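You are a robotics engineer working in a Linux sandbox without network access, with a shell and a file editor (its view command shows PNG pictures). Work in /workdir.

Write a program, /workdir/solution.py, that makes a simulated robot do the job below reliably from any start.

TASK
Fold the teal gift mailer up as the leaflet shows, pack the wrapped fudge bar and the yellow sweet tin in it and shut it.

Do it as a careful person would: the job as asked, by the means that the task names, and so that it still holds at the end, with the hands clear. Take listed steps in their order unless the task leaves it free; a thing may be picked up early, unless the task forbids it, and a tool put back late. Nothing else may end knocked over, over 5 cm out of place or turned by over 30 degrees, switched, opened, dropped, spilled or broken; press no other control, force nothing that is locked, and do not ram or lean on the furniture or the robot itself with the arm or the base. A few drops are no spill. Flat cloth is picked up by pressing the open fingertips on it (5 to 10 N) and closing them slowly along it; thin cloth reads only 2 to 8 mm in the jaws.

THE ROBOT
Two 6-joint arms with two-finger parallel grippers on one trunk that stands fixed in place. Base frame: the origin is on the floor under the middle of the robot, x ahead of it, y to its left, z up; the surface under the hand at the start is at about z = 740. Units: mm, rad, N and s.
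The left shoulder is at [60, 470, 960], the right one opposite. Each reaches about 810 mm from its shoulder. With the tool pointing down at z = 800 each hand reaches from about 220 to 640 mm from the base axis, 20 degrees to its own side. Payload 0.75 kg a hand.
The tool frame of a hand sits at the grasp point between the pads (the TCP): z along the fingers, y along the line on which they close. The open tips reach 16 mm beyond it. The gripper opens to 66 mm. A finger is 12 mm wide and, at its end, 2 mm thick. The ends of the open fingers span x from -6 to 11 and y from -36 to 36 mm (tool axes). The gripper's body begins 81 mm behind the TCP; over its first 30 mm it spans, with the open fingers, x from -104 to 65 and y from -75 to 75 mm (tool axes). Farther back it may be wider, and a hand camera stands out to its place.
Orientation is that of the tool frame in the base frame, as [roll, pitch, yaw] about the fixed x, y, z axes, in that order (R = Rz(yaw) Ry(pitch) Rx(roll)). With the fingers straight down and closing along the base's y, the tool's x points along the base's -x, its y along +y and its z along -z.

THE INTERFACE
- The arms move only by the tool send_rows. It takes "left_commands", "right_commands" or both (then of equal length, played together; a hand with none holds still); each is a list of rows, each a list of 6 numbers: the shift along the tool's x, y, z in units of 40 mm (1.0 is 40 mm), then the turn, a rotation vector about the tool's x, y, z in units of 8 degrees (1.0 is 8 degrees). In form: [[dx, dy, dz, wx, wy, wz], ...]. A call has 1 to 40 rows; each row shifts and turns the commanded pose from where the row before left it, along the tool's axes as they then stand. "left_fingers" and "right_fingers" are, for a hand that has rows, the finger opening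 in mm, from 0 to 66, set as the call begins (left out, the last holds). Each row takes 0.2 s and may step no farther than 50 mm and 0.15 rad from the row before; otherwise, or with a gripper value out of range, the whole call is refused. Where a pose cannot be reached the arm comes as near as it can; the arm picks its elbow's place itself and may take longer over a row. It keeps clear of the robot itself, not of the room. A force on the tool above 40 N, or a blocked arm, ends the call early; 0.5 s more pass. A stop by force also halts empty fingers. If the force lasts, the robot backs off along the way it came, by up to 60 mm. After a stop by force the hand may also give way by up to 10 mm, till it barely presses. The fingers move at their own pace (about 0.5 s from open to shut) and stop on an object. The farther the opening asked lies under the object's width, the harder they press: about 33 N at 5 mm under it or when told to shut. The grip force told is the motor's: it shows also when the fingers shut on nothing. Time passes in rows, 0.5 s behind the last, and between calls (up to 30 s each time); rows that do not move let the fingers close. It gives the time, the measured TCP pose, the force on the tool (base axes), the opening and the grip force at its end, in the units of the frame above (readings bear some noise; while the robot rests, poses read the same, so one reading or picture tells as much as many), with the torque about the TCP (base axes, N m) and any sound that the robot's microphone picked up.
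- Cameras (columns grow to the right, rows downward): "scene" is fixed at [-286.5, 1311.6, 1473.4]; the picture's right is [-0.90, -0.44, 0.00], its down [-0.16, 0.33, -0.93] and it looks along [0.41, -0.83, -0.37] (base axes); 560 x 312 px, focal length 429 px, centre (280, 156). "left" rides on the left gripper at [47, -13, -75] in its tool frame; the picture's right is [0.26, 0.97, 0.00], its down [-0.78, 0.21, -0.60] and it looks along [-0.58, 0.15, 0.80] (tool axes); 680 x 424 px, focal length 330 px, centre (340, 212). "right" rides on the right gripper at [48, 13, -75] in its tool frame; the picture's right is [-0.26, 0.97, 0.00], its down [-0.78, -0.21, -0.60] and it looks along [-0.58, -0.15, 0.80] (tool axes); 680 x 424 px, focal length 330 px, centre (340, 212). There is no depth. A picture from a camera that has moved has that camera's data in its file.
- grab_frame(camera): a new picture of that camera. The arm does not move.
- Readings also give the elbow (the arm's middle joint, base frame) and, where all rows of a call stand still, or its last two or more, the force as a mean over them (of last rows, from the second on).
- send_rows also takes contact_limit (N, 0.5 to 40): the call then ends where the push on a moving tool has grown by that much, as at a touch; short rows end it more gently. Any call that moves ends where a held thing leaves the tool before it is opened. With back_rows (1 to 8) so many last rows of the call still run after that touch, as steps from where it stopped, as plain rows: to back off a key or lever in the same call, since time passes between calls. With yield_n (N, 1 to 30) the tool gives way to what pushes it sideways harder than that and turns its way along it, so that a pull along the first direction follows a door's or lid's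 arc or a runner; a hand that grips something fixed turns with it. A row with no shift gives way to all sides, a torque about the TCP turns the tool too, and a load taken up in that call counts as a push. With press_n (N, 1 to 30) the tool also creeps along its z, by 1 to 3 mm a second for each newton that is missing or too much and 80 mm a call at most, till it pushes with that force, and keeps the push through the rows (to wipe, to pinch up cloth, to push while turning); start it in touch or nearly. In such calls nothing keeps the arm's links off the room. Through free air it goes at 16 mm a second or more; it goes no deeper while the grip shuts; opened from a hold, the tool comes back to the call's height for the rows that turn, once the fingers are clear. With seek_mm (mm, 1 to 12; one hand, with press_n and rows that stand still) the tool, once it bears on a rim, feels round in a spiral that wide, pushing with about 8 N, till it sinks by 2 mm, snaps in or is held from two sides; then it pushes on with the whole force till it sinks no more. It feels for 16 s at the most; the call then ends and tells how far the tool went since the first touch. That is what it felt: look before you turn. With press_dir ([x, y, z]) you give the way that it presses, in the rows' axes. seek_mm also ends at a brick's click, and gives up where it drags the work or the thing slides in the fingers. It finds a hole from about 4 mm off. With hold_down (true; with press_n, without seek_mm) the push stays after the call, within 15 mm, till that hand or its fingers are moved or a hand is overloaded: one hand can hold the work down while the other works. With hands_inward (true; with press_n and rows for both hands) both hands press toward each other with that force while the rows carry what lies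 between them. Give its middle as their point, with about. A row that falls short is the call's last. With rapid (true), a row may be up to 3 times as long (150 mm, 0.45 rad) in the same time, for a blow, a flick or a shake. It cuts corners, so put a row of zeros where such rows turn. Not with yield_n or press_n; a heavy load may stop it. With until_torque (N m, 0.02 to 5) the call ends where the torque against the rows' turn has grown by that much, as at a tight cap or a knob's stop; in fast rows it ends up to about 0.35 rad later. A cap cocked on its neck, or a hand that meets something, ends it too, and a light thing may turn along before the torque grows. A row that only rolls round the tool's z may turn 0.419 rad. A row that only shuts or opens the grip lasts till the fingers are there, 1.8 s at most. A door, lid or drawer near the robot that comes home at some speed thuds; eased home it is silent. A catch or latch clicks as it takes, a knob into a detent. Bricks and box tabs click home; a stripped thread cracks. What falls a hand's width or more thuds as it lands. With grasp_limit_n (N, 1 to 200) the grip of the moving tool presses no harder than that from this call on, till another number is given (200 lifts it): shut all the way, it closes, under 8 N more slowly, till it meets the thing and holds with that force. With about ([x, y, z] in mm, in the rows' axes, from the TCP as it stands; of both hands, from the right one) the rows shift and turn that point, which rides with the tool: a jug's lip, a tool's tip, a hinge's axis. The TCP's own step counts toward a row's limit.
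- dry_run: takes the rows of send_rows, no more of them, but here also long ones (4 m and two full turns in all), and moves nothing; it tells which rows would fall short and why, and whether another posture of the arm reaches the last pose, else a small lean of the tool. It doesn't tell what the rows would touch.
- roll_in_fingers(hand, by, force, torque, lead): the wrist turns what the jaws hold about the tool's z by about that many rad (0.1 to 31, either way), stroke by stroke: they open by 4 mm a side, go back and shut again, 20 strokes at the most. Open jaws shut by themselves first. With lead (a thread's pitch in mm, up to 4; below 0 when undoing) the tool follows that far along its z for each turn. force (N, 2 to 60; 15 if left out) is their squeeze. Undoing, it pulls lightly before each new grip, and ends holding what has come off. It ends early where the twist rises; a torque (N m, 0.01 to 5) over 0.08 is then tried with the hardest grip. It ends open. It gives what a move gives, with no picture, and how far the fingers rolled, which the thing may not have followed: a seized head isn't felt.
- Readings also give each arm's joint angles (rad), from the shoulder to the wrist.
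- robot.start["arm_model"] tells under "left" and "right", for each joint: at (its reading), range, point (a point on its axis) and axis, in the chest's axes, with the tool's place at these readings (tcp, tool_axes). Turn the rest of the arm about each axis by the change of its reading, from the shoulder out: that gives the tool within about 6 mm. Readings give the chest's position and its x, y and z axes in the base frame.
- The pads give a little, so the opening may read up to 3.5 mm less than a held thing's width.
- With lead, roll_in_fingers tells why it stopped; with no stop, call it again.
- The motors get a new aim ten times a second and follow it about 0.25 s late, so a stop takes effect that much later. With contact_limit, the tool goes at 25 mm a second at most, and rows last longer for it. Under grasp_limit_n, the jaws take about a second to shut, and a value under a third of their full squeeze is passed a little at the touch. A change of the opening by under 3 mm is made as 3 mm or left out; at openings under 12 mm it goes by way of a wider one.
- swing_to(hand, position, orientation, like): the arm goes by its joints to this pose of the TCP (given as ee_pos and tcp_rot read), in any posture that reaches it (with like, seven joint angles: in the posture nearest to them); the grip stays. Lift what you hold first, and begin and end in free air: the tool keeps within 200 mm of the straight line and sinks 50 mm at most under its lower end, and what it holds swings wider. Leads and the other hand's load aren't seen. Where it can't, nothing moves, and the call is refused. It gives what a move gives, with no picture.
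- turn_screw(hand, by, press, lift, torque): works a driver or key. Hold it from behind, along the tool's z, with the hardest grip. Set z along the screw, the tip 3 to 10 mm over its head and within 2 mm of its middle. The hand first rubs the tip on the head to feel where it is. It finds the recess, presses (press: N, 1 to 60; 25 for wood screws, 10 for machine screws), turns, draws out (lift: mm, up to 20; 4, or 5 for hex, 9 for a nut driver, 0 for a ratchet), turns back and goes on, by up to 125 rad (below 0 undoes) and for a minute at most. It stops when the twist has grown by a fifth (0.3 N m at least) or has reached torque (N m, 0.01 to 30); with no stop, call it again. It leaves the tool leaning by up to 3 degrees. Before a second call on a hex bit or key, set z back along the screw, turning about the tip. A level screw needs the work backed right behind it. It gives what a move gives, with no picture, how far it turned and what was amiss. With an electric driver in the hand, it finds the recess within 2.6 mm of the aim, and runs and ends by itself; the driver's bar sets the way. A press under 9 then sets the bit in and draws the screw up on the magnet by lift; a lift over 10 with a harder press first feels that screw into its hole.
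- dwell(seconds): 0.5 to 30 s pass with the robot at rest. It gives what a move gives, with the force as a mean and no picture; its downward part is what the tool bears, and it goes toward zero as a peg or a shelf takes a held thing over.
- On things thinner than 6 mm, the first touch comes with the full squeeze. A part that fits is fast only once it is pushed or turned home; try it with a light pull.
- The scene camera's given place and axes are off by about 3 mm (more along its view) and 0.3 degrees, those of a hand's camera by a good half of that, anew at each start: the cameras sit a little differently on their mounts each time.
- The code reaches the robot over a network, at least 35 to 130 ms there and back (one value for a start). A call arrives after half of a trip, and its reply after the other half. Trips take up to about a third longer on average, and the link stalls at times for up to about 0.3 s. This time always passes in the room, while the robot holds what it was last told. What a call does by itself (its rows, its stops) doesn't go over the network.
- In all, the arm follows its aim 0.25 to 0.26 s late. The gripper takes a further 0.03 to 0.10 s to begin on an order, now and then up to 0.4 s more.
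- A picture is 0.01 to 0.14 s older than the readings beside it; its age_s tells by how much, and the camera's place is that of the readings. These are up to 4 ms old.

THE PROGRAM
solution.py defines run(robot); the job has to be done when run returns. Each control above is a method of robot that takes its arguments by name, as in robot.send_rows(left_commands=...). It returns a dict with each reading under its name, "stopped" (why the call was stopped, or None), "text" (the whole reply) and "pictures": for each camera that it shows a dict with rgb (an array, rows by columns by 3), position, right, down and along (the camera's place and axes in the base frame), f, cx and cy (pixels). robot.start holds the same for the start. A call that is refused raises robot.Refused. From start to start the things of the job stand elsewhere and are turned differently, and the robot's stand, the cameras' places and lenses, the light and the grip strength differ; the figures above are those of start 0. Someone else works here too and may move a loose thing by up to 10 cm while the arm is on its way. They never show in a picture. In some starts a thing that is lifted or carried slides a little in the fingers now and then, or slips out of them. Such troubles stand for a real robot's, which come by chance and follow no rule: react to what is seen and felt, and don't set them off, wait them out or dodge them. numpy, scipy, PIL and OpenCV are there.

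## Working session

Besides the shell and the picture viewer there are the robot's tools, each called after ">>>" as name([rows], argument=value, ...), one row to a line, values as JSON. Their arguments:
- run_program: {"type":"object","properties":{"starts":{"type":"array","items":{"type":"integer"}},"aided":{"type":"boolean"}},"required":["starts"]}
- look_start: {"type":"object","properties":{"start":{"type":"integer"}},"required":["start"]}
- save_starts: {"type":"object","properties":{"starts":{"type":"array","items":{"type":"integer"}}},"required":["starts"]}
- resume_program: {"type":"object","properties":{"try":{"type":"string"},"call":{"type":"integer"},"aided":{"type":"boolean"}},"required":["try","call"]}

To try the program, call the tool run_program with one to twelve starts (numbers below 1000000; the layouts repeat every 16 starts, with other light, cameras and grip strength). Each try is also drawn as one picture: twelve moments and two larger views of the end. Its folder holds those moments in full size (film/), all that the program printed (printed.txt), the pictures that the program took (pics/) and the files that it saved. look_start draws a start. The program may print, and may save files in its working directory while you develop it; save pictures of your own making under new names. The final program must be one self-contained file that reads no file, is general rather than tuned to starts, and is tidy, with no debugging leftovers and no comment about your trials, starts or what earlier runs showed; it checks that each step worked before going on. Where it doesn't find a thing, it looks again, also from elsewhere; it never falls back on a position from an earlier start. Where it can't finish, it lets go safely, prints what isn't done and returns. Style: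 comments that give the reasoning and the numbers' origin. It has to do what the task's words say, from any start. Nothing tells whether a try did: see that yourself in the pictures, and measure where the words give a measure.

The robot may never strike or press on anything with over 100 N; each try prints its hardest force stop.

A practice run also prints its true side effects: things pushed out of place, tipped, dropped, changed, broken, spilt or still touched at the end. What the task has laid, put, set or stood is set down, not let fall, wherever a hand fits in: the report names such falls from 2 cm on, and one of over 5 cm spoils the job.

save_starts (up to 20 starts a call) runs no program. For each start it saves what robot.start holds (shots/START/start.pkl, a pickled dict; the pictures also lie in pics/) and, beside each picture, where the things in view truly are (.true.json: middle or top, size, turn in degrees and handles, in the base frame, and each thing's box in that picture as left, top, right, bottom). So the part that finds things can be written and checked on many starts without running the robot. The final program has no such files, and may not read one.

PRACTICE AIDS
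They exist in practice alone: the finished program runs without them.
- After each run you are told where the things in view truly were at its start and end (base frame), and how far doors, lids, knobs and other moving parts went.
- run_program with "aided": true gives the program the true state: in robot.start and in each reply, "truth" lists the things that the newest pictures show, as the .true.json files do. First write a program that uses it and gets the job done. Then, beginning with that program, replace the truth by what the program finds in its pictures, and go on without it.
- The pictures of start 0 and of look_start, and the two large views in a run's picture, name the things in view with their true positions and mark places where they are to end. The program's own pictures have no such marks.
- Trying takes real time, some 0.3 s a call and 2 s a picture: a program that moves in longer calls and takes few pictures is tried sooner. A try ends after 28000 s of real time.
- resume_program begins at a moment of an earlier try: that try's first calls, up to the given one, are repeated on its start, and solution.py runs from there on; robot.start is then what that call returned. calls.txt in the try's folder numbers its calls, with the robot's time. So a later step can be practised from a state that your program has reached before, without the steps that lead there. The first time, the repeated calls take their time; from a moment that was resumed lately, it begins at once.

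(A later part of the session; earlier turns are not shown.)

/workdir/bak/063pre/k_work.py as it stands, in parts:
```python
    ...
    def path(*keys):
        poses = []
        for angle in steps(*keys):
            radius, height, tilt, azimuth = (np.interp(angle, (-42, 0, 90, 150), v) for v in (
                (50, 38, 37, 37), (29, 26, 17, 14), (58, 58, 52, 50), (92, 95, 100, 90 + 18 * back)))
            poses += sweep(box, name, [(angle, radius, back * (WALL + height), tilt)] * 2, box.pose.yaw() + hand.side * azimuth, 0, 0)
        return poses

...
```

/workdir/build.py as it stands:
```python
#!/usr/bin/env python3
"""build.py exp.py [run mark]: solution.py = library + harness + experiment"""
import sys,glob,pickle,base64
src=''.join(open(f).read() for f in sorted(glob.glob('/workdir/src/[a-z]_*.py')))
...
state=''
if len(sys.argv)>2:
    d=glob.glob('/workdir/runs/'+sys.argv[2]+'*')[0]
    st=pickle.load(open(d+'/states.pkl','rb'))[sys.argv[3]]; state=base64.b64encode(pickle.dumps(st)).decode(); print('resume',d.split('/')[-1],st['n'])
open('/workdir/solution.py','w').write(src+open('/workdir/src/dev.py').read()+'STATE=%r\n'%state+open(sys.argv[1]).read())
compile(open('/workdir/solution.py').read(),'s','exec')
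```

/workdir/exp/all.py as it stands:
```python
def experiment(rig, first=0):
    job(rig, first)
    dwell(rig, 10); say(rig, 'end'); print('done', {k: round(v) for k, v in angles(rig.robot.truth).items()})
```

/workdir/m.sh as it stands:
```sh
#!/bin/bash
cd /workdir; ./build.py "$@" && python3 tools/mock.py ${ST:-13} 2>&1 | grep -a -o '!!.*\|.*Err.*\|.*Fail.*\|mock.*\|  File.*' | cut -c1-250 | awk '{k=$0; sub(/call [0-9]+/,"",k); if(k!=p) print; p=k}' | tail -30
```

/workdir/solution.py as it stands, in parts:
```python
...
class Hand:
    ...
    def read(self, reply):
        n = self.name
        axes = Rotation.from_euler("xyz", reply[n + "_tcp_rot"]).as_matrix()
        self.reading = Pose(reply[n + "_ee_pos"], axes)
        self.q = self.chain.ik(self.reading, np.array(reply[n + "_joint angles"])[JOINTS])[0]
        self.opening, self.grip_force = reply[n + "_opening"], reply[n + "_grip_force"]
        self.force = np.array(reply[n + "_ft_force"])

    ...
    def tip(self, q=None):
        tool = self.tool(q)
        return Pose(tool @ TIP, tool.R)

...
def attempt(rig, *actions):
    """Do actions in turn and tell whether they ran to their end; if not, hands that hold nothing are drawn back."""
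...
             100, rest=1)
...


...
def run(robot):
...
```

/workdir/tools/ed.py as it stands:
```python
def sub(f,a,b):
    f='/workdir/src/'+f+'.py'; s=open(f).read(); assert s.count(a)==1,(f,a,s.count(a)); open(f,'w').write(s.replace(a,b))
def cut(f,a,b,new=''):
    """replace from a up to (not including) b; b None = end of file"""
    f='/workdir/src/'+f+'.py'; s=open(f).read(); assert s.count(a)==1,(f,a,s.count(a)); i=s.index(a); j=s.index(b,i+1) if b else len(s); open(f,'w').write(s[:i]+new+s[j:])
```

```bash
            for key in np.linspace(a, b, int(abs(b[0] - a[0]) / 5) + 2)[1:]]


def felt_angle(hand, box, name, opening, sign):
    """The angle of a panel whose outer face touches this fingertip."""
    _, crease, out, _ = PANELS[name]
    tip = hand.tip() @ (0, sign * opening / 2, 0)
    d = box.folded({name: 0}).frame(name).inv() @ tip - crease
    return np.degrees(np.arctan2(d[2], d @ out) + (CARD / 2 + (0 if opening else 1)) / np.hypot(d[2], d @ out))


def dragged(box, holder, hold):
    """The mailer, moved as far as the fingertips that press on it have given way since hold."""
    return Mailer(box.pose.moved((holder.tip().p - hold.p) * (1, 1, 0)), box.angles)


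def raise_back(rig):
    """Slip a finger under the bent tuck flap and swing back wall and lid up as one board.

    With the jaws wide open and tilted by 60 degrees, the lower finger lies flattest while the
    gripper's body still clears the table.
    """
    (left, right), box = rig.hands, rig.box
    hold = Pose(box.pose @ (15, 0, CARD), stacked(-88, 38)[0])
    R, lower = stacked(88, 60)
    start, *under = (finger_at(box.pose @ p, R, lower, 66) for p in ((280, 10, 4.5), (266, 10, 4.5), (240, 10, 10)))
    travel(rig, {right: hold.moved(UP * 60), left: start.moved(UP * 50)}, {left: 66, right: 0})
    press(rig, {right: hold}, 16)
    rig.place({left: start}, 80)
    rig.move({left: under}, 40)
    # the radius is that of the tuck flap's middle; the lid comes near the holding hand at 112 degrees
    keys = [(3, 186, 10, 60), (15, 188, 10, 60), (30, 190, 10, 58), (50, 192, 10, 55), (75, 194, 10, 50),
            (100, 195, 10, 45), (112, 195, 10, 45)]
    rig.move({left: sweep(box, "back", keys, 88, 66)}, 60)
    rig.dwell(10)                             # a crease sets while it is held
    rig.move({left: sweep(box, "back", keys[:-4:-1] + [(45, 200, 10, 55), (40, 240, 10, 55)], 88, 66)}, 100)
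    let_go(rig, [right], 30)


def crease_back(rig):
    """Fold the half-raised back wall right over the floor, so that it springs back to upright.

    The finger pushes just above the lid's crease (radius 72), which then hardly bends.
    """
    (left, right), box = rig.hands, rig.box
    hold = Pose(box.pose @ (-50, -80, CARD), leaning(box.pose.yaw() - 146, 43, 105))      # beside the lid's way
    keys = [(35, 200, -40, 70), (40, 140, -50, 70), (60, 125, -55, 70), (80, 80, -55, 65), (100, 72, -40, 55),
            (138, 72, -35, 45)]
    travel(rig, {right: hold.moved(UP * 50), left: on_face(box, "back", keys[0], 88)}, {left: 0, right: 0})
    press(rig, {right: hold}, 20)
    hold = right.tip()
    rig.move({left: sweep(box, "back", keys, 88)}, 70)
    pin = left.goal()
    for force in (7, 11, 15):
        if felt_angle(left, dragged(box, right, hold), "back", 0, stacked(88, 45)[1]) > 137:
            break
        rig.move({left: left.loaded(pin, -UP * force)}, 40, rest=1)
    # From here on the folding finger pins the mailer by itself, and the lid needs the holder's room.
    box = dragged(box, right, hold)
    rig.box = box.folded({"back": 138})
    let_go(rig, [right], 10)
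    travel(rig, {right: parked(right)})
    rig.move({left: left.loaded(on_face(box, "back", (156, 72, -35, 45), 88), -UP * 21)}, 40, rest=2)
    rig.dwell(2)
    rig.move({left: sweep(box, "back", [(145, 72, -35, 45), (90, 72, -40, 55), (25, 110, -50, 55)], 88)}, 80)
    let_go(rig, [left], 60)


def raise_front(rig):
    """Slip a finger under the bent front wall, beside its thumb notch, and fold it over to 146 degrees."""
    (left, right), box = rig.hands, rig.box
    hold = Pose(box.pose @ (18, 75, CARD), leaning(box.pose.yaw() + 90, 40, 90))
    R, lower = stacked(-85, 60)
    start, *under = (finger_at(box.pose @ p, R, lower, 66) for p in ((-122, 45, 4.5), (-108, 45, 4.5), (-98, 45, 8)))
    travel(rig, {left: hold.moved(UP * 70), right: start.moved(UP * 50)}, {left: 0, right: 66})
    press(rig, {left: hold}, 20)
    hold = left.tip()
    rig.place({right: start}, 80)
    rig.move({right: under}, 40)
    keys = [(10, 45, 45, 60), (30, 47, 45, 60), (60, 48, 45, 60), (90, 48, 45, 55), (135, 48, 45, 50)]
    rig.move({right: sweep(box, "front", keys, -85, 66)}, 50)
    key = keys[-1]
    for _ in range(4):                        # the arm gives way, so the wall is pushed on till it is felt to be there
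        short = 146 - felt_angle(right, dragged(box, left, hold), "front", 66, lower)
        if short < 1.5 or key[0] >= 170:
            break
        last, key = key, (min(key[0] + short + 2, 170), *key[1:])
        rig.move({right: sweep(box, "front", [last, key], -85, 66)}, 40, rest=1)
    rig.dwell(2)
    rig.move({right: sweep(box, "front", [key, (90, 50, 45, 50), (50, 70, 45, 50)], -85, 66)}, 80)
    let_go(rig, [left, right], 70)


# ---------------------------------------------------------------- ears and side walls
# One hand holds the mailer by its front wall while the other works on its own side.

def front_grip(hand, box, lean=32):
    """The pose that pinches the standing front wall from above, halfway down and clear of the notch."""
    # On the flat blank the fingers would lie level, pointing at the crease.
    R = box.frame("front").R @ ry(-90) @ rz(90 * hand.side) @ DOWN @ ry(lean)
    return Pose(box.on("front", HEIGHT - 30, hand.side * 38, -CARD / 2), R)


def grips_card(hand):
    """One or two layers of card read 1.8 to 5.5 mm."""
    return 0.9 < hand.opening < 7


def pinch(rig, hand, what):
    rig.grip({hand: 0}, 4)
    if not grips_card(hand):
        raise Failed("the %s is not in the fingers" % what)


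def grips_front(hand, box):
    """Whether the hand still has the front wall, about where it took it."""
    return grips_card(hand) and front_grip(hand, box).gap(hand.tip())[0] < 22


def take_front(rig, hand):
    # Leaning to its own side leaves the other hand room; on a mailer turned far that would point at the robot.
    grip = front_grip(hand, rig.box.folded({"front": 88}), 32 if abs(rig.box.pose.yaw()) < 30 else 12)
    travel(rig, {hand: backed(grip, 60)}, {hand: 34})
    rig.place({hand: grip}, 80)
    pinch(rig, hand, "front wall")
    hand.holds = grip


def drop_front(rig, hand):
    rig.move({hand: hand.holds}, 30)
    rig.grip({hand: 30}, 3)
    hand.holds = None
    rig.move({hand: backed(hand.goal(), 60)}, 100, free=True)


def carry_box(rig, hand, goal):
    """Slide the held mailer over the table, with a little of its weight taken off."""
    start, grip = rig.box.pose, rig.box.pose.inv() @ hand.holds
    rig.move({hand: [start.toward(goal, u).moved(UP * 2) @ grip for u in np.linspace(0, 1, 12)] + [goal @ grip]},
             100, rest=1)
    hand.holds, rig.box.pose = goal @ grip, goal


def fold_ear(rig, hand, wall):
    """Push an ear round to 158 degrees with shut fingers, from behind it: it may lean outward by 35."""
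    box, back = rig.box, 1 if wall == "back" else -1
    # At these angles of the ear: the fingertip's radius and height, the hand's tilt and azimuth. The tip goes
    # lower as the ear turns in, to stay on it. At the back, the hand has to start flat enough to pass under the wing.
    angles = (-42, 0, 90, 150)
    course = ((50, 38, 37, 37), (29, 26, 17, 14), (58, 58, 52, 50) if back > 0 else (50, 50, 50, 50),
              (92, 95, 100, 90 + 18 * back))

    def pose(angle):
        radius, height, tilt, azimuth = (np.interp(angle, angles, values) for values in course)
        return on_face(box, (wall + " ear", hand.side), (angle, radius, back * (WALL + height), tilt),
                       box.pose.yaw() + hand.side * azimuth, 0, 0)

    start = pose(-42)
    travel(rig, {hand: backed(start, 35)}, {hand: 0})
    rig.place({hand: start}, 80)
    rig.move({hand: [pose(a) for a in steps(-42, 158)]}, 50)
    rig.move({hand: [pose(a) for a in steps(158, 60)] + [pose(60).moved(-start.R[:, 2] * 50)]}, 80)


def stand_back(rig, hand):
    """Bring back wall and lid upright with the pad of an open finger, reaching down behind the wing.

    A back wall that leans out by 10 degrees lifts its ears into the way of the side walls' tops.
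    """
    box = rig.box

    def pose(angle):
        R = leaning(box.pose.yaw() + hand.side * 90, 52)       # steep enough to clear a half-raised side wall
        return finger_at(box.folded({"back": angle}).on("lid", 78, hand.side * 64), R, hand.side, 66)

    first = box.angles["back"] - 14
    travel(rig, {hand: backed(pose(first), 85)}, {hand: 66})
    rig.move({hand: [pose(a) for a in steps(first, 97)]}, 70, rest=1)
    rig.move({hand: [pose(70), backed(pose(70), 85)]}, 90)
    rig.box = box.folded({"back": 85})


def raise_side(rig, hand):
    """Swing a side's three panels up as one board, with a finger under them."""
    box, holder, side = rig.box, rig.other(hand), hand.side
    grip, azimuth = holder.holds, box.pose.yaw() + side * 90
    R, lower = stacked(azimuth, 60, 0)
    start, *under = (finger_at(box.pose @ (0, side * y, z), R, lower, 66) for y, z in ((232, 5), (210, 5), (190, 9)))
    travel(rig, {hand: start.moved(UP * 40)}, {hand: 66})
    rig.place({hand: start}, 60)
    # Tipped by 5 degrees over its far edge, the mailer lifts this side's end by 26 mm.
    far_edge = Pose(box.pose @ (0, -side * SIDE, 0), box.pose.R)
    rig.move({holder: grip.about(far_edge, rx(side * 5)).moved(UP)}, 40)
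    rig.move({hand: under}, 40)
    rig.move({holder: [grip, holder.loaded(grip, -UP * 14)]}, 30)
    keys = [(5, 102, 0, 60), (30, 104, 0, 60), (60, 106, 0, 60), (115, 106, 0, 60)]      # the ears stop it about here
    rig.move({hand: sweep(box, ("outer", side), keys, azimuth, 66, 0)}, 60)
    rig.move({hand: sweep(box, ("outer", side), [keys[-1], (60, 112, 0, 60), (45, 160, 0, 60)], azimuth, 66, 0)}, 80)


def over_side(hand, box, y, z, tilt, opening):
    """Fingers astride a side wall, the inner one at (y, z), leaning 7 degrees off the lid."""
    R, outer = stacked(box.pose.yaw() + hand.side * 90, tilt, 0)
    return finger_at(box.pose @ (-2, hand.side * y, z), R @ ry(7), -outer, opening)


def roll_side(rig, hand):
    """Draw the raised side in over the ears, and close the jaws on it so that its inner wall hangs down."""
    box, holder = rig.box, rig.other(hand)
    rig.move({holder: holder.loaded(holder.holds, -UP * 14)}, 30)
    # The inner finger follows the inner wall's outer face: (y, z, tilt), from the side's cross-section.
    if box.angles["top", hand.side] + box.angles["inner", hand.side] < 60:
        opening, keys = 55, [(190, 80, 15), (140, 96, 19), (100, 104, 24), (70, 100, 26), (48, 84, 28), (42, 68, 28)]
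    else:                                     # rolled before and sprung out, it leans lower
        opening, keys = 45, [(105, 100, 25), (102, 63, 25), (51, 63, 25)]
    travel(rig, {hand: over_side(hand, box, *keys[0], opening)}, {hand: opening})
    rig.move({hand: [over_side(hand, box, *key, opening) for key in keys[1:]]}, 70)
    for y, z, tilt, opening in (42, 46, 15, 50), (50, 30, 0, 40), (61, 32, 0, 29), (71, 36, 0, 19):
        rig.move({hand: over_side(hand, box, y, z, tilt, opening)}, 50, {hand: opening})


def lock_side(rig, hand):
    """Pinch the doubled wall and rock it till its tabs click into the floor's slots."""
    box, heard = rig.box, rig.clicks

    def tilted(pose, tilt, height):
        return pose.about(Pose(box.pose @ (0, hand.side * 90, height), box.pose.R), rx(hand.side * tilt))

    for _ in range(8):
        rig.move({hand: over_side(hand, box, 80, 38, 0, 10)}, 50, {hand: 16}, rest=1)
        rig.grip({hand: 0}, 3)
        grip = hand.tip()
        if hand.opening > 10:                 # wider than the wall and an ear: the tabs drag on the floor
            rig.move({hand: tilted(grip, -14, 38).moved(UP * 3)}, 40, rest=2)
            rig.move({hand: grip}, 40, rest=1)
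        rig.move({hand: hand.loaded(tilted(grip, 18, 62), -UP * 14)}, 40, rest=2)
        rig.move({hand: tilted(grip, 18, 62)}, 30)
        if rig.clicks > heard:
            break
    rig.move({hand: [over_side(hand, box, 70, z, 0, 30) for z in (45, 85)]}, 80, {hand: 30})


def press_top(rig, hand, locked):
    """Push the wall's narrow top down, so that the tabs are home."""
    box = rig.box
    top = Pose(box.pose @ (-2, hand.side * 82.5, 66), box.pose.R @ ry(-20) @ rz(hand.side * 90) @ DOWN)
    rig.box = box.folded(locked)
    try:
        travel(rig, {hand: top.moved(UP * 30)}, {hand: 0})
    finally:
        rig.box = box
    press(rig, {hand: top}, 20)
    let_go(rig, [hand], 40)
''')
# press_top never handed the locked model to the planner; keep it as it was
cut('k_work','def press_top(',None,'''def press_top(rig, hand):
    """Push the wall's narrow top down, so that the tabs are home."""
    top = Pose(rig.box.pose @ (-2, hand.side * 82.5, 66), rig.box.pose.R @ ry(-20) @ rz(hand.side * 90) @ DOWN)
    travel(rig, {hand: top.moved(UP * 30)}, {hand: 0})
    press(rig, {hand: top}, 20)
    let_go(rig, [hand], 40)
''')
open('/workdir/src/l_close.py','w').write('''

# ---------------------------------------------------------------- packing and shutting

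def across(hand, box, pitch, tilt):
    """Tool axes with the jaws across the lid's crease, pitched to the front and tilted to the hand's own side."""
    return box.pose.R @ ry(-pitch) @ rz(90 * hand.side) @ DOWN @ ry(tilt)


def from_side(hand, box, name, radius, along, tilt, off=-CARD / 2):
    """Fingers astride the lid or the tuck flap, reaching in from the hand's side."""
    pitch = box.angles["back"] - 90 + box.angles["lid"] + (box.angles["tuck"] if name == "tuck" else 0)
    return Pose(box.on(name, radius, hand.side * along, off), across(hand, box, pitch, tilt))


def open_lid(rig, hand):
    """Bend the upright lid back by 65 degrees between loose jaws; it springs back to about 27."""
    def pose(angle):
        return from_side(hand, rig.box.folded({"lid": angle}), "lid", 80, 62, 75)

    first = rig.box.angles["lid"]
    travel(rig, {hand: backed(pose(first), 85)}, {hand: 50})
    rig.move({hand: pose(first)}, 100, free=True)
    rig.move({hand: [pose(a) for a in steps(first, -65)]}, 80, {hand: 10}, rest=1)
    rig.move({hand: [pose(a) for a in steps(-65, -35)] + [backed(pose(-35), 85)]}, 90, {hand: 50})


def pack(rig, name, edge, y, lean, gap, along):
    """Set a thing down in the mailer, lengthwise, leaning on one lower edge so that the hand clears the wall or lid.

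    That edge comes to (edge, y), gap over the floor. The thing is held so far along from its middle.
    """
    hand, box, width = rig.left, rig.box, THINGS[name][0]
    grip = pick(rig, name, [Pose((-along, 0, 6), DOWN)])
    thing = box.pose @ Pose((edge, y, CARD + gap), ry(-lean)) @ Pose((np.sign(lean) * width / 2, 0, 0), rz(-90))
    goal, back = thing @ grip, box.pose.R[:, 0]
    # 76 mm clears the walls, which are 64 high
    rig.move({hand: [hand.goal().moved(UP * 76), goal.moved(UP * 76 - back * 10)]}, 120, free=True)
    check_held(hand, name)
    rig.place({hand: goal.moved(UP * 66)}, 80)
    check_held(hand, name)
    rig.move({hand: goal}, 50, rest=1)
    rig.things[name] = thing
    loose = goal.moved(-back * np.sign(lean) * 2)
    rig.move({hand: loose}, 20, {hand: width + 8}, rest=2, grasp_limit_n=200)
    rig.move({hand: [loose.moved(UP * 30 - back * lean / 4), loose.moved(UP * 100 - back * 15)]}, 60)


def at_wing(hand, box, out, ahead=34.4):
    """Open jaws at the lid's side edge, the front fingertip so far outside the wing's crease and ahead of the lid."""
    return from_side(hand, box, "lid", 58, WING + out, 75, 33 - ahead)


def take_lid(rig, hand):
    """Pinch the lid from the side, past its wing, and stand it upright."""
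    box = rig.box
    travel(rig, {hand: at_wing(hand, box, 68)}, {hand: 66})
    rig.place({hand: at_wing(hand, box, -25)}, 100, within=2)
    pinch(rig, hand, "lid")
    rig.move({hand: [at_wing(hand, box.folded({"lid": a}), -25) for a in steps(box.angles["lid"], 2)]}, 60, rest=1)
    hand.holds = hand.goal()


def drop_lid(rig, hands):
    """Those of the hands that hold the lid let go of it and draw out sideways."""
    hands = [hand for hand in hands if hand.holds]
    for hand in hands:
        hand.holds = None
    if hands:
        rig.grip({h: 66 for h in hands}, 2)
        rig.move({h: at_wing(h, rig.box, 68) for h in hands}, 100)


def fold_tuck(rig, hand):
    """Pinch the tuck flap from the side and fold it to 145 degrees; it springs back to about 80."""
    def pose(tuck):
        return from_side(hand, rig.box.folded({"tuck": tuck}), "tuck", 36, 52, 78)

    first = rig.box.angles["tuck"]
    travel(rig, {hand: backed(pose(first), 95)}, {hand: 50})
    rig.place({hand: pose(first)}, 100, within=2)
    pinch(rig, hand, "tuck flap")
    rig.move({hand: [pose(a) for a in steps(first, 145)]}, 100)
    rig.move({hand: [pose(a) for a in steps(145, 83)]}, 120)
    rig.move({hand: [pose(83), backed(pose(83), 95)]}, 80, {hand: 30})


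def fold_wing(rig, hand):
    """Push a wing round with the front finger, then pinch it flat on the lid; let go, it stands at about 95 degrees."""
    box = rig.box

    def pose(angle):
        # The wing resists with about 9 N. Unless the arm leads by that, the finger slides in to the crease and jams.
        way = box.pose.R @ (-cosd(angle), -hand.side * sind(angle), 0)
        force = np.interp(angle, (-15, 5, 105, 125), (0, 9, 9, 4))
        return hand.loaded(at_wing(hand, box, 39 * cosd(angle), 39 * sind(angle) + 3), way * force)

    travel(rig, {hand: at_wing(hand, box, 68, -22)}, {hand: 66})
    rig.place({hand: at_wing(hand, box, 36, -22)}, 80, within=2)
    rig.move({hand: [pose(a) for a in steps(-15, 125)]}, 50)
    rig.move({hand: at_wing(hand, box, -25)}, 30, {hand: 0}, rest=4)
    if not grips_card(hand):
        raise Failed("the wing is not in the fingers")
    hand.holds = hand.goal()


def shut(rig, hand):
    """Swing the lid down while the other hand pins a side wall.

    The tuck flap passes inside the front wall only if it is folded by over 106 degrees, so from 37 to 77
    degrees of the lid the jaws go astride both and keep it at 114.
    """
    box, holder = rig.box, rig.other(hand)

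    def axes(lid, pitch):
        return across(hand, box, pitch, np.interp(lid, (0, 55), (40, 0))) @ rz(180)

    def astride(lid):
        # toward the end the front finger moves up the flap, out of the front wall's way
        on_tuck, on_lid = np.interp(lid, (63, 77), (33, 20)), np.interp(lid, (63, 77), (38, 46))
        folded = box.folded({"lid": lid, "tuck": 114})
        front, back = folded.on("tuck", on_tuck, hand.side * 15), folded.on("lid", LID - on_lid, hand.side * 15)
        span = box.pose.R.T @ (back - front)
        return Pose((front + back) / 2, axes(lid, np.degrees(np.arctan2(span[2], span[0])))), np.linalg.norm(span)

    def behind(lid, radius, pitch, opening=66):
        point = box.folded({"lid": lid}).on("lid", radius, hand.side * 15)
        return finger_at(point, axes(lid, pitch), hand.side, opening)

    hold = Pose(box.pose @ (0, holder.side * 86, 67), across(holder, box, 0, 55))
    # The rear finger brings the lid forward, pitched so that the front one passes over the tuck flap.
    lids = np.linspace(min(box.angles["lid"] - 8, 25), 35, 10)
    way = [behind(a, np.interp(a, (0, 17, 35), (88, 82, 66)), np.interp(a, (0, 17, 35), (-38, -35, -18))) for a in lids]
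    travel(rig, {holder: hold.moved(UP * 40), hand: backed(way[0], 70)}, {holder: 0, hand: 66})
    press(rig, {holder: hold}, 16)
    rig.place({hand: way[0]}, 80, within=2)
    rig.move({hand: way}, 50)
    pose, opening = astride(37)
    rig.move({hand: pose}, 60, {hand: opening}, rest=2)
    # It halts on the way, so that the arm's lag does not cut the curve where the flap goes in.
    for a, b in (37, 55), (55, 63), (63, 72), (72, 77):
        rig.move({hand: [astride(lid)[0] for lid in steps(a, b)]}, 50, rest=1)
    keys = [(77, 58, 12), (79, 62, -3), (84, 66, -8), (90, 66, -10)]
    for a, b in zip(keys, keys[1:]):
        rig.move({hand: [behind(*key, 48) for key in np.linspace(a, b, 4)[1:]]}, 50, {hand: 48}, rest=1)
    rig.move({hand: hand.loaded(behind(91, 66, -10, 48), -UP * 10)}, 30, rest=2)
    let_go(rig, [hand], 30)
    let_go(rig, [holder], 70)


def press_lid(rig, hand):
    """Press the lid's front edge down, so that the tuck flap is all the way in."""
    home = Pose(rig.box.folded({"lid": 90}).on("lid", LID - 11.5), across(hand, rig.box, 0, 0) @ rz(180))
    travel(rig, {rig.other(hand): parked(rig.other(hand)), hand: home.moved(UP * 45)}, {hand: 0})
    rig.move({hand: [home, hand.loaded(home, -UP * 14)]}, 30, rest=2)
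    let_go(rig, [hand], 70)
''')
open('/workdir/src/m_job.py','w').write('''

# ---------------------------------------------------------------- the job
# The places given for the mailer are those where, by the arm model, the working hands reach all their poses.

def until(rig, what, actions, hand, expected, good, tries=4):
    """Do a step's actions and look at the outcome with a hand's camera, till the panels' angles are good."""
    for _ in range(tries):
        ended = attempt(rig, *actions)
        if good(inspect(rig, hand, expected, likely=ended)):
            return
    raise Failed(what + " did not work")


def both(name, angle):
    return {(name, side): angle for side in (1, -1)}


def stands_at(box, goal, shift, turn):
    return box.pose.gap(goal)[0] < shift and np.degrees(box.pose.gap(goal)[1]) < turn


def to_site(rig, site, shift, turn):
    """Slide the blank to a site, unless it is within so many mm and degrees of it."""
    left, right = rig.hands
    for _ in range(10):
        yaw, flat_yet = rig.box.pose.yaw(), rig.box.angles["back"] < 15
        if stands_at(rig.box, site, shift, turn if flat_yet else 180):      # turning it takes a hand on the flat lid
            return
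        if rig.box.pose.gap(site)[0] > 45 or not flat_yet:
            attempt(rig, lambda: slide(rig, flat(*site.p[:2], yaw), {right: (30 if flat_yet else -10, 0)}, 15))
        elif yaw < 0:                         # in two goes, so that each hand stays on its own side
            attempt(rig, lambda: slide(rig, flat(412, -55, 30), {left: (0, 150), right: (0, -150)}))
        else:
            attempt(rig, lambda: slide(rig, site, {left: (90, 110), right: (-90, -110)}))
        inspect(rig, right)
    raise Failed("the blank could not be brought to its place")


def hold_at(rig, hand, goal):
    """Hold the mailer by its front wall and carry it to a goal, unless it is held there already."""
    other = rig.other(hand)
    for _ in range(5):
        for holder in rig.hands:
            if holder.holds and not (holder is hand and grips_front(hand, rig.box)):
                drop_front(rig, holder)
        if hand.holds and stands_at(rig.box, goal, 25, 8):
            return
        if not hand.holds:
            inspect(rig, hand)
            attempt(rig, lambda: take_front(rig, hand))
        if hand.holds:
            travel(rig, {other: parked(other)})
            attempt(rig, lambda: carry_box(rig, hand, goal))
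            inspect(rig, other)
    raise Failed("the mailer could not be held by its front wall")


def raise_walls(rig):
    """Leaflet step 2, with the lid toward the left hand. A flat panel is first bent, so that a finger gets under it."""
    left, right = rig.hands
    site = flat(412, -46, 76)

    def at_site():
        to_site(rig, site, 32, 10)

    inspect(rig, right)
    to_site(rig, site, 10, 5)
    until(rig, "bending the tuck flap", [at_site, lambda: curl(rig, left, "tuck", 54.3, 32)],
          left, {"tuck": 15}, lambda a: a["tuck"] > 9, tries=7)
    until(rig, "raising the back wall", [at_site, lambda: raise_back(rig)],
          right, {"back": 52, "lid": 1}, lambda a: a["back"] > 35)
    # only at its thumb notch is the front wall narrow enough for the jaws
    until(rig, "bending the front wall",
          [lambda: to_site(rig, flat(404, -60, 76), 27, 10), lambda: curl(rig, right, "front", 52, 27)],
          right, {"front": 12}, lambda a: a["front"] > 7, tries=7)
    until(rig, "creasing the back wall", [at_site, lambda: crease_back(rig)],
          right, {"back": 86, "lid": 1, **both("back ear", -14)}, lambda a: a["back"] > 83.5)
    until(rig, "raising the front wall", [lambda: to_site(rig, site, 60, 10), lambda: raise_front(rig)],
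          right, {"front": 84, **both("front ear", -13)}, lambda a: a["front"] > 75)


def fold_ears(rig):
    """Leaflet step 3. An ear that is in by 72 degrees is pushed the rest of the way by its side wall."""
    for hand, place in (rig.left, flat(405, -20, 0)), (rig.right, flat(411, 92, 0)):
        for wall in ("front", "back"):
            ear = (wall + " ear", hand.side)
            until(rig, "folding the %s %s" % (hand.name, ear[0]),
                  [lambda: hold_at(rig, rig.other(hand), place), lambda: fold_ear(rig, hand, wall)],
                  hand, {ear: 80}, lambda a: a[ear] > 72)
    until(rig, "standing the back wall up", [lambda: stand_back(rig, rig.right)],
          rig.right, {"back": 85, "lid": 1}, lambda a: a["back"] > 77)


def fold_side(rig, hand, raising, rolling):
    """Leaflet steps 4 and 5 for one side, with the mailer at a place for each."""
    holder = rig.other(hand)
    outer, top, inner, *ears = ((name, hand.side) for name in ("outer", "top", "inner", "front ear", "back ear"))
    locked = {outer: 90, top: 87, inner: 93, "front": 89, "back": 89}

    def lock():
        if rig.box.angles["inner", holder.side] < 45:      # till one side is locked, the back wall creeps outward
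            stand_back(rig, hand)
        roll_side(rig, hand)
        lock_side(rig, hand)
        press_top(rig, hand)

    until(rig, "raising the %s wall" % hand.name, [lambda: hold_at(rig, holder, raising), lambda: raise_side(rig, hand)],
          hand, {outer: 45, top: 14, inner: 2}, lambda a: a[outer] > 35)
    # a wall whose tabs are not in their slots springs open again
    until(rig, "locking the %s wall" % hand.name, [lambda: hold_at(rig, holder, rolling), lock],
          hand, locked, lambda a: a[outer] > 83 and a[top] + a[inner] > 160)
    rig.box = rig.box.folded({**locked, **dict.fromkeys(ears, 89)})       # the ears are out of sight now


def fold_sides(rig):
    fold_side(rig, rig.right, flat(411, 92, 0), flat(390, 0, 0))
    fold_side(rig, rig.left, flat(400, -20, 0), flat(400, -20, 0))


def pack_things(rig):
    """The lid is bent back out of the hand's way; the tin goes to the back, the bar in front of it."""
    left, right = rig.hands
    until(rig, "opening the lid", [lambda: hold_at(rig, right, flat(368, 95, -6)), lambda: open_lid(rig, left)],
          left, {"lid": -27}, lambda a: a["lid"] < -20)
    if right.holds:
        drop_front(rig, right)
    inspect(rig, left)
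    # The tin lies to the right and the bar is held left of its middle, so its rear finger comes down beside
    # the tin. The bar is let go 4 mm over the floor, so that nothing presses on it.
    for name, how in ("tin", (4, -24, 20, 1, 0)), ("fudge bar", (-4, 11, -9, 4, 11)):
        for _ in range(6):
            attempt(rig, lambda: pack(rig, name, *how))
            inspect(rig, left)
            if on_floor(rig.box, find_thing(rig, name)):
                break
        else:
            raise Failed("the %s could not be packed" % name)


def shut_lid(rig):
    """Leaflet steps 6 and 7. One hand holds the lid while the other folds a flap of it."""
    left, right = rig.hands

    def hold_lid():
        if not (right.holds and grips_card(right)):
            drop_lid(rig, rig.hands)
            inspect(rig, right)
            take_lid(rig, right)
            inspect(rig, left, {"lid": 2})

    def fold_wings():
        try:
            fold_wing(rig, left)
            drop_lid(rig, [right])
            inspect(rig, right, {("wing", 1): 172})
            fold_wing(rig, right)
        finally:
            drop_lid(rig, rig.hands)

    def close():
        if rig.box.angles["lid"] < 70:        # else the tuck flap is in already
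            shut(rig, left)
        press_lid(rig, left)

    until(rig, "folding the tuck flap", [hold_lid, lambda: fold_tuck(rig, left)],
          left, {"tuck": 75}, lambda a: a["tuck"] > 60)
    # from 80 degrees on, the wings' slanted edges guide them in between the side walls
    until(rig, "folding the wings", [hold_lid, fold_wings],
          left, {("wing", 1): 103, ("wing", -1): 91, "lid": -5}, lambda a: min(a["wing", 1], a["wing", -1]) > 80)
    until(rig, "shutting the lid", [close], left, {"lid": 91, "tuck": 88}, lambda a: a["lid"] > 86)


STAGES = [("finding the blank", survey), ("making room", clear_table), ("front and back wall", raise_walls),
          ("ears", fold_ears), ("side walls", fold_sides), ("packing", pack_things), ("shutting the lid", shut_lid)]


def run(robot):
    rig, todo = Rig(robot), list(STAGES)
    try:
        while todo:
            todo[0][1](rig)
            todo.pop(0)
        print("The mailer is folded, packed and shut.")
    except (Failed, robot.Refused) as trouble:
        print("Stopped, as %s. Not done: %s." % (trouble, "; ".join(name for name, _ in todo)))
        withdraw(rig, rig.hands)
    attempt(rig, lambda: park(rig))
''')
E
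python3 - <<'E'
import re
s=open('/workdir/src/dev.py').read()
def cut(a,b,new=''):
    global s
    i=s.index(a); j=s.index(b,i+1) if b else len(s); s=s[:i]+new+s[j:]
cut('def cheat(','def true_thing')
s=s.replace("if word in t['name']: return rig.right.gauge","if word.split()[0] in t['name']: return rig.right.gauge")
s=s.replace("    if MOCK: return flat(*({'fudge':(255,295,-90),'tin':(335,310,-90)} if STATE else {'fudge':(305,221,-18),'tin':(497,180,-5)})[word])\n","")
cut('def seen(','def noted(','''def seen(rig, views, guesses, spread, x, wrong, sure):
    if MOCK: return
    m = rig.robot.truth and true_mailer(rig.robot.truth, mailer_of(x)); t = None
    names = ['x','y','yaw'] + [{v: k for k, v in KEYS.items()}[n] for n in HINGES]
    if m:
        m.pose = rig.right.gauge @ m.pose; t = state_of(m)
    SIGHTS.append(dict(n=rig.robot.n, views=[keep(v) for v in views], guesses=guesses, spread=spread, x=x, truth=t, known=list(angles(rig.robot.truth))))
    note(rig.robot.n, 'seen', len(views), '%.3f' % wrong, ' '.join('%s %.0f' % (names[k], x[k]) + ('(%+.0f)' % (x[k]-t[k]) if m and (k < 3 or names[k] in SIGHTS[-1]['known']) else '') + ('?' if sure[k] > 5 else '') for k in range(19) if k < 3 or spread[k] > 5 or (m and abs(x[k]-t[k]) > 4)))
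''')
s=s.replace("def run(robot):","final_run = run\ndef run(robot):")
s=s.replace("rig.robot.rig = rig\n    try: experiment","rig.robot.rig = NOW['rig'] = rig\n    try: experiment")
s+='''
# ---- hooks round the program's own functions
import sys
NOW = {}
def hook(owner, name):
    def wrap(f):
        old = owner[name] if isinstance(owner, dict) else getattr(owner, name)
        new = lambda *a, **k: f(old, *a, **k)
        owner.__setitem__(name, new) if isinstance(owner, dict) else setattr(owner, name, new)
        return f
    return wrap
G = globals()
@hook(Rig, 'move')
def _move(old, rig, paths, *a, **k):
    f = sys._getframe(2); names = []
    while f: names.append((f.f_code.co_name, f.f_lineno - f.f_code.co_firstlineno)); f = f.f_back
    names = [n for n in names if n[0] not in ('<lambda>', '_move', 'grip')]
    try: return old(rig, paths, *a, **k)
    finally:
        if names[0][0] != 'travel' or angles(rig.robot.truth) and any(abs(v - rig.robot.__dict__.get('seen', {}).get(n, 0)) > 3 for n, v in angles(rig.robot.truth).items()):
            who = names[0] if names[0][0] not in ('place', 'press', 'let_go', 'pinch', 'travel') else (names[1][0] + '.' + names[0][0], names[1][1])
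            say(rig, '%s:%d' % who + ''.join(' o%.1f' % h.opening for h in paths if 0.5 < h.opening < 65), rig.box.pose if rig.box else flat(0, 0, 0), list(paths))
@hook(Failed, '__init__')
def _failed(old, self, what): note('TROUBLE', what); old(self, what)
@hook(G, 'until')
def _until(old, rig, what, actions, *a, **k):
    if skipped(rig, what): return
    old(rig, what, [lambda: note('==', what)] + actions, *a, **k); mark(rig, what)
@hook(G, 'fit_mailer')
def _fit(old, views, guesses, spread):
    wrong, x, doubt = old(views, guesses, spread); seen(NOW['rig'], views, guesses, spread, x, wrong, np.sqrt(np.diag(doubt))); return wrong, x, doubt
@hook(G, 'take_view')
def _view(old, rig, hand): NOW['view'] = old(rig, hand); return NOW['view']
@hook(G, 'spot_things')
def _spot(old, rig, hand): found = old(rig, hand); noted(rig, NOW['view'], found); return found
@hook(G, 'calibrate')
def _cal(old, hands, views): out = old(hands, views); note('calibration', len(views), round(out[1], 1)); return out
@hook(G, 'pack')
def _pack(old, rig, *a):
    try: old(rig, *a)
    finally: things(rig, rig.box)
@hook(G, 'to_site')
def _site(old, rig, site, shift, turn):
    if shift != 10 or not skipped(rig, 'bending the tuck flap'): old(rig, site, shift, turn)
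def job(rig, first=0, last=99):
    for i, (name, stage) in enumerate(STAGES):
        if first <= i <= last:
            if i: mark(rig, str(i), first=i)
            G[stage.__name__](rig)
            if not i: gauge(rig, rig.box.pose)
    travel(rig, {hand: parked(hand) for hand in rig.hands if not hand.holds})
'''
open('/workdir/src/dev.py','w').write(s)
s=open('/workdir/tools/mock.py').read()
s=s.replace("S.survey=lambda rig: flat(*t['centre'][:2],t['yaw']+90)","S.survey=lambda rig: setattr(rig,'box',Mailer(flat(*t['centre'][:2],t['yaw']+90)))")
s=s.replace("if w in t['name']][0] for w in THINGS","if w.split()[0] in t['name']][0] for w in THINGS").replace("S.holding=lambda h,n: True","S.check_held=lambda h,n: None")
s=s.replace("m.hands=rig; rig.robot.rig=rig","m.hands=rig; rig.robot.rig=S.NOW['rig']=rig")
open('/workdir/tools/mock.py','w').write(s)
s=open('/workdir/build.py').read()
s=s.replace("state=''\n","if sys.argv[1]=='final':\n    open('/workdir/solution.py','w').write(src); compile(src,'s','exec'); sys.exit()\nstate=''\n")
open('/workdir/build.py','w').write(s)
E
./m.sh exp/all.py; ./build.py final; python3 -m pyflakes solution.py 2>&1 | head; wc solution.py; awk 'length>125' solution.py | wc -l
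```

```text
!! call 74 {'right wrist leaflet': 10}
!! call 76 {'right wrist leaflet': 8}
!! call 80 {'right wrist leaflet': 0}
!! call 90 {'left rail platform': 10}
!! call 91 {'left rail platform': 8}
!! call 94 {'left rail platform': 8, 'hands': 14}
!! call 95 {'left rail platform': 8, 'hands': 13}
!! call 97 {'left rail platform': 8, 'hands': 14}
!! call 98 {'left rail platform': 10}
!! call 110 {'left d405 platform': 8}
mock time 913 s, 379 calls
python3.13: No module named pyflakes
 2051 13401 99715 solution.py
0
```

```bash
cd /workdir && python3 - <<'E'
import sys; sys.path.insert(0,'/workdir/tools')
from ed import *
sub('m_job','''            attempt(rig, lambda: carry_box(rig, hand, goal))
''','''            if not attempt(rig, lambda: carry_box(rig, hand, goal)):
                hand.holds = hand.tip()
''')
E
./build.py exp/all.py; BOX=1 python3 tools/mock.py 13 2>&1 | tr ';' '\n' | grep -a -B1 "stand_back\|fold_ear\|fold_wing" | cut -c1-150 | head -70; python3 - <<'E'
import ast,re,subprocess
subprocess.run(['/workdir/build.py','final'])
s=open('/workdir/solution.py').read(); t=ast.parse(s)
names=[n.name for n in ast.walk(t) if isinstance(n,(ast.FunctionDef,ast.ClassDef))]+[x.id for n in t.body if isinstance(n,ast.Assign) for x in ast.walk(n.targets[0]) if isinstance(x,ast.Name)]
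used=[n.id for n in ast.walk(t) if isinstance(n,ast.Name) and isinstance(n.ctx,ast.Load)]+[n.attr for n in ast.walk(t) if isinstance(n,ast.Attribute)]
print('unused',[n for n in names if n not in used and not n.startswith('__')])
import builtins
stored={n.id for n in ast.walk(t) if isinstance(n,ast.Name) and isinstance(n.ctx,ast.Store)}|{a.arg for a in ast.walk(t) if isinstance(a,ast.arg)}|set(names)|set(dir(builtins))|{(a.asname or a.name) for a in ast.walk(t) if isinstance(a,ast.alias)}
print('undefined',{n.id for n in ast.walk(t) if isinstance(n,ast.Name) and n.id not in stored})
for f in ast.walk(t):
    if isinstance(f,ast.FunctionDef):
        st={n.id for n in ast.walk(f) if isinstance(n,ast.Name) and isinstance(n.ctx,ast.Store)}|{a.arg for a in f.args.args}; ld={n.id for n in ast.walk(f) if isinstance(n,ast.Name) and isinstance(n.ctx,ast.Load)}
        if st-ld-{'_','self'}: print(f.name,st-ld)
E
./build.py exp/all.py
```

```text
    !! call 110 {'left d405 platform': 8}
111 fold_ear.place:16
    !! call 112 {('left', ('wing', 1)): 10}
112 fold_ear:17
    !! call 113 {('left', ('wing', 1)): 12}
113 fold_ear:18
--
== folding the left back ear
118 fold_ear.place:16
 119 fold_ear:17
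 120 fold_ear:18
--
 132 carry_box:3
 136 fold_ear.place:16
    !! call 137 {('right', ('wing', -1)): 10}
137 fold_ear:17
    !! call 138 {('right', ('wing', -1)): 11}
138 fold_ear:18
--
== folding the right back ear
143 fold_ear.place:16
 144 fold_ear:17
 145 fold_ear:18
--
== standing the back wall up
149 stand_back:13
 150 stand_back:14
--
163 carry_box:3
 167 stand_back:13
 168 stand_back:14
--
== folding the wings
340 fold_wing.place:11
    !! call 341 {('left', ('wing', 1)): 7}
341 fold_wing:12
    !! call 342 {('left', ('wing', 1)): 4}
342 fold_wing:13
--
 344 drop_lid:7
 348 fold_wing.place:11
    !! call 349 {('right', ('wing', -1)): 7}
349 fold_wing:12
    !! call 350 {('right', ('wing', -1)): 4}
350 fold_wing:13
unused ['run']
undefined {'trouble'}
```

```bash
cd /workdir && python3 - <<'E'
import sys; sys.path.insert(0,'/workdir/tools')
from ed import *
sub('k_work','(58, 58, 52, 50) if back > 0 else (50, 50, 50, 50)','(58, 58, 52, 50) if back > 0 else (50, 50, 52, 50)')
E
ST=3 ./m.sh exp/all.py | tail -4; mkdir -p bak/063 && cp src/*.py bak/063/
```

```text
!! call 97 {'left rail platform': 8, 'hands': 14}
!! call 98 {'left rail platform': 10}
!! call 110 {'left d405 platform': 8}
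mock time 927 s, 379 calls
```

>>> run_program(starts=[17,18,35,21,42,45,30,31,12,23], aided=true)

```text
start 17: the program ran to its end; ended at 1171 s after 521 calls; force stops 0; side effects: none; picture: runs/063_start17/film.png
truly, at the start (base frame, mm): teal gift mailer middle [369.0, -182.0, 741.0], turned -90.0 degrees; wrapped fudge bar middle [335.0, 141.0, 749.0], turned -12.0 degrees; teal gift mailer inside top [373.0, -182.0, 743.0], turned -90.0 degrees; yellow sweet tin middle [522.0, 36.0, 749.0], turned -20.0 degrees; teal gift mailer right back ear middle [452.0, -290.0, 741.0], turned to 0.0 degrees (shut 90.0, open 0.0); teal gift mailer right wall top middle [370.0, -335.0, 741.0], turned to 0.0 degrees (shut 90.0, open 0.0); teal gift mailer right outer wall middle [370.0, -301.0, 741.0], turned to -0.0 degrees (shut 90.0, open 0.0); teal gift mailer right inner wall middle [370.0, -368.0, 741.0], turned to 0.0 degrees (shut 90.0, open 0.0); teal gift mailer right lid wing middle [536.0, -280.0, 741.0], turned to 0.0 degrees (shut 90.0, open 0.0); leaflet middle [553.0, -530.0, 873.0], turned -87.0 degrees; teal gift mailer back wall middle [453.0, -181.0, 741.0], turned to -0.0 degrees (shut 90.0, open 0.0); teal gift mailer lid middle [535.0, -181.0, 741.0], turned to -0.0 degrees (shut 90.0, open 0.0); teal gift mailer front wall middle [285.0, -182.0, 741.0], turned to 0.0 degrees (shut 90.0, open 0.0); teal gift mailer tuck flap middle [614.0, -180.0, 741.0], turned to -0.0 degrees (shut 90.0, open 0.0); teal gift mailer left back ear middle [451.0, -73.0, 741.0], turned to 0.0 degrees (shut 90.0, open 0.0); teal gift mailer left lid wing middle [535.0, -82.0, 741.0], turned to 0.0 degrees (shut 90.0, open 0.0)
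truly, at the end (base frame, mm): teal gift mailer left wall top middle [377.0, 172.0, 803.0], turned to 86.8 degrees (shut 90.0, open 0.0); teal gift mailer left front ear middle [347.0, 173.0, 771.0], turned to 89.5 degrees (shut 90.0, open 0.0); teal gift mailer left lid wing middle [378.0, 159.0, 778.0], turned to 103.1 degrees (shut 90.0, open 0.0); teal gift mailer left outer wall middle [377.0, 175.0, 772.0], turned to 89.6 degrees (shut 90.0, open 0.0); teal gift mailer left inner wall middle [377.0, 168.0, 773.0], turned to 92.5 degrees (shut 90.0, open 0.0); teal gift mailer lid middle [375.0, 87.0, 800.0], turned to 91.4 degrees (shut 90.0, open 0.0); teal gift mailer front wall middle [321.0, 88.0, 772.0], turned to 89.2 degrees (shut 90.0, open 0.0); teal gift mailer tuck flap middle [324.0, 88.0, 771.0], turned to 88.2 degrees (shut 90.0, open 0.0); teal gift mailer back wall middle [427.0, 85.0, 772.0], turned to 91.2 degrees (shut 90.0, open 0.0); teal gift mailer right wall top middle [372.0, 2.0, 803.0], turned to 87.1 degrees (shut 90.0, open 0.0); teal gift mailer right lid wing middle [373.0, 10.0, 778.0], turned to 90.8 degrees (shut 90.0, open 0.0); teal gift mailer right front ear middle [342.0, 3.0, 771.0], turned to 89.5 degrees (shut 90.0, open 0.0); teal gift mailer right inner wall middle [372.0, 5.0, 773.0], turned to 92.2 degrees (shut 90.0, open 0.0); teal gift mailer right outer wall middle [372.0, -2.0, 772.0], turned to 89.5 degrees (shut 90.0, open 0.0); leaflet middle [553.0, -530.0, 873.0], turned -87.0 degrees
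truly, parts that move: teal gift mailer right back ear turns from 90 (shut) to 0 (open) degrees: 0 at the start, -34.8 to 157.8 on the way, 89.5 at the end; teal gift mailer right wall top turns from 90 (shut) to 0 (open) degrees: 0 at the start, -0.1 to 99.3 on the way, 87.1 at the end; teal gift mailer right outer wall turns from 90 (shut) to 0 (open) degrees: -0 at the start, -0 to 90.4 on the way, 89.5 at the end; teal gift mailer right inner wall turns from 90 (shut) to 0 (open) degrees: 0 at the start, 0 to 119.2 on the way, 92.2 at the end; teal gift mailer right lid wing turns from 90 (shut) to 0 (open) degrees: 0 at the start, -1.4 to 172 on the way, 90.8 at the end; teal gift mailer back wall turns from 90 (shut) to 0 (open) degrees: -0 at the start, -0 to 150.6 on the way, 91.2 at the end; teal gift mailer lid turns from 90 (shut) to 0 (open) degrees: -0 at the start, -55.8 to 91.4 on the way, 91.4 at the end; teal gift mailer front wall turns from 90 (shut) to 0 (open) degrees: 0 at the start, 0 to 155.3 on the way, 89.2 at the end
done {'lT': 87, 'lFE': 90, 'lW': 103, 'lO': 90, 'lI': 92, 'LID': 91, 'lBE': 90, 'FW': 89, 'TF': 88, 'BW': 91, 'rT': 87, 'rW': 91}
tries 19 trouble 1

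start 18: the program ran to its end; ended at 1072 s after 472 calls; force stops 0; side effects: none; picture: runs/063_start18/film.png
truly, at the start (base frame, mm): teal gift mailer middle [305.0, -172.0, 741.0], turned -62.0 degrees; wrapped fudge bar middle [311.0, 168.0, 749.0], turned -29.0 degrees; teal gift mailer inside top [309.0, -170.0, 743.0], turned -62.0 degrees; yellow sweet tin middle [553.0, 108.0, 749.0], turned 19.0 degrees; teal gift mailer right outer wall middle [360.0, -277.0, 741.0], turned to -0.0 degrees (shut 90.0, open 0.0); teal gift mailer right wall top middle [376.0, -307.0, 741.0], turned to 0.0 degrees (shut 90.0, open 0.0); teal gift mailer right back ear middle [428.0, -230.0, 741.0], turned to 0.0 degrees (shut 90.0, open 0.0); teal gift mailer right front ear middle [282.0, -306.0, 741.0], turned to -0.0 degrees (shut 90.0, open 0.0); teal gift mailer back wall middle [380.0, -133.0, 741.0], turned to -0.0 degrees (shut 90.0, open 0.0); teal gift mailer right inner wall middle [391.0, -337.0, 741.0], turned to 0.0 degrees (shut 90.0, open 0.0); teal gift mailer front wall middle [231.0, -211.0, 741.0], turned to 0.0 degrees (shut 90.0, open 0.0); teal gift mailer right lid wing middle [499.0, -182.0, 741.0], turned to 0.0 degrees (shut 90.0, open 0.0); teal gift mailer lid middle [452.0, -95.0, 741.0], turned to -0.0 degrees (shut 90.0, open 0.0); teal gift mailer left outer wall middle [250.0, -66.0, 741.0], turned to -0.0 degrees (shut 90.0, open 0.0); teal gift mailer left back ear middle [328.0, -37.0, 741.0], turned to 0.0 degrees (shut 90.0, open 0.0); teal gift mailer left wall top middle [234.0, -36.0, 741.0], turned to 0.0 degrees (shut 90.0, open 0.0)
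truly, at the end (base frame, mm): teal gift mailer left wall top middle [405.0, 179.0, 803.0], turned to 88.2 degrees (shut 90.0, open 0.0); teal gift mailer left front ear middle [375.0, 182.0, 771.0], turned to 89.5 degrees (shut 90.0, open 0.0); teal gift mailer left lid wing middle [405.0, 166.0, 779.0], turned to 103.2 degrees (shut 90.0, open 0.0); teal gift mailer lid middle [398.0, 94.0, 800.0], turned to 91.2 degrees (shut 90.0, open 0.0); teal gift mailer left outer wall middle [406.0, 182.0, 772.0], turned to 89.5 degrees (shut 90.0, open 0.0); teal gift mailer left inner wall middle [405.0, 175.0, 773.0], turned to 91.1 degrees (shut 90.0, open 0.0); teal gift mailer front wall middle [344.0, 99.0, 772.0], turned to 89.2 degrees (shut 90.0, open 0.0); teal gift mailer tuck flap middle [347.0, 99.0, 771.0], turned to 88.4 degrees (shut 90.0, open 0.0); teal gift mailer right wall top middle [390.0, 9.0, 802.0], turned to 90.6 degrees (shut 90.0, open 0.0); teal gift mailer back wall middle [450.0, 89.0, 772.0], turned to 91.2 degrees (shut 90.0, open 0.0); teal gift mailer right lid wing middle [392.0, 19.0, 778.0], turned to 93.8 degrees (shut 90.0, open 0.0); teal gift mailer right front ear middle [360.0, 12.0, 771.0], turned to 89.5 degrees (shut 90.0, open 0.0); teal gift mailer right inner wall middle [390.0, 13.0, 772.0], turned to 88.7 degrees (shut 90.0, open 0.0); teal gift mailer right outer wall middle [390.0, 6.0, 772.0], turned to 89.5 degrees (shut 90.0, open 0.0); leaflet middle [540.0, -586.0, 873.0], turned -86.0 degrees
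truly, parts that move: teal gift mailer right outer wall turns from 90 (shut) to 0 (open) degrees: -0 at the start, -0 to 90.4 on the way, 89.5 at the end; teal gift mailer right wall top turns from 90 (shut) to 0 (open) degrees: 0 at the start, 0 to 98.5 on the way, 90.6 at the end; teal gift mailer right back ear turns from 90 (shut) to 0 (open) degrees: 0 at the start, -31.1 to 159.2 on the way, 89.5 at the end; teal gift mailer right front ear turns from 90 (shut) to 0 (open) degrees: -0 at the start, -32.4 to 149.5 on the way, 89.5 at the end; teal gift mailer back wall turns from 90 (shut) to 0 (open) degrees: -0 at the start, -0 to 149.6 on the way, 91.2 at the end; teal gift mailer right inner wall turns from 90 (shut) to 0 (open) degrees: 0 at the start, 0 to 118 on the way, 88.7 at the end; teal gift mailer front wall turns from 90 (shut) to 0 (open) degrees: 0 at the start, 0 to 148.1 on the way, 89.2 at the end; teal gift mailer right lid wing turns from 90 (shut) to 0 (open) degrees: 0 at the start, -0.3 to 172 on the way, 93.8 at the end
done {'lT': 88, 'lFE': 90, 'lW': 103, 'LID': 91, 'lO': 90, 'lI': 91, 'FW': 89, 'TF': 88, 'lBE': 90, 'rT': 91, 'BW': 91, 'rW': 94}
tries 19 trouble 0

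start 35: the program ran to its end; ended at 1114 s after 468 calls; force stops 0; side effects: none; picture: runs/063_start35/film.png
truly, at the start (base frame, mm): teal gift mailer middle [379.0, -180.0, 741.0], turned -81.0 degrees; wrapped fudge bar middle [359.0, 131.0, 749.0], turned -33.0 degrees; teal gift mailer inside top [382.0, -179.0, 743.0], turned -81.0 degrees; yellow sweet tin middle [540.0, 78.0, 749.0], turned 23.0 degrees; teal gift mailer left inner wall middle [349.0, 4.0, 741.0], turned to 0.0 degrees (shut 90.0, open 0.0); teal gift mailer right front ear middle [314.0, -300.0, 741.0], turned to -0.0 degrees (shut 90.0, open 0.0); teal gift mailer front wall middle [296.0, -193.0, 741.0], turned to 0.0 degrees (shut 90.0, open 0.0); teal gift mailer right outer wall middle [397.0, -298.0, 741.0], turned to -0.0 degrees (shut 90.0, open 0.0); teal gift mailer left wall top middle [354.0, -29.0, 741.0], turned to 0.0 degrees (shut 90.0, open 0.0); teal gift mailer right wall top middle [403.0, -331.0, 741.0], turned to 0.0 degrees (shut 90.0, open 0.0); teal gift mailer right inner wall middle [408.0, -364.0, 741.0], turned to 0.0 degrees (shut 90.0, open 0.0); teal gift mailer right back ear middle [477.0, -274.0, 741.0], turned to 0.0 degrees (shut 90.0, open 0.0); teal gift mailer back wall middle [462.0, -167.0, 741.0], turned to -0.0 degrees (shut 90.0, open 0.0); teal gift mailer left outer wall middle [360.0, -63.0, 741.0], turned to -0.0 degrees (shut 90.0, open 0.0); teal gift mailer left front ear middle [280.0, -86.0, 741.0], turned to -0.0 degrees (shut 90.0, open 0.0); teal gift mailer left back ear middle [443.0, -60.0, 741.0], turned to 0.0 degrees (shut 90.0, open 0.0)
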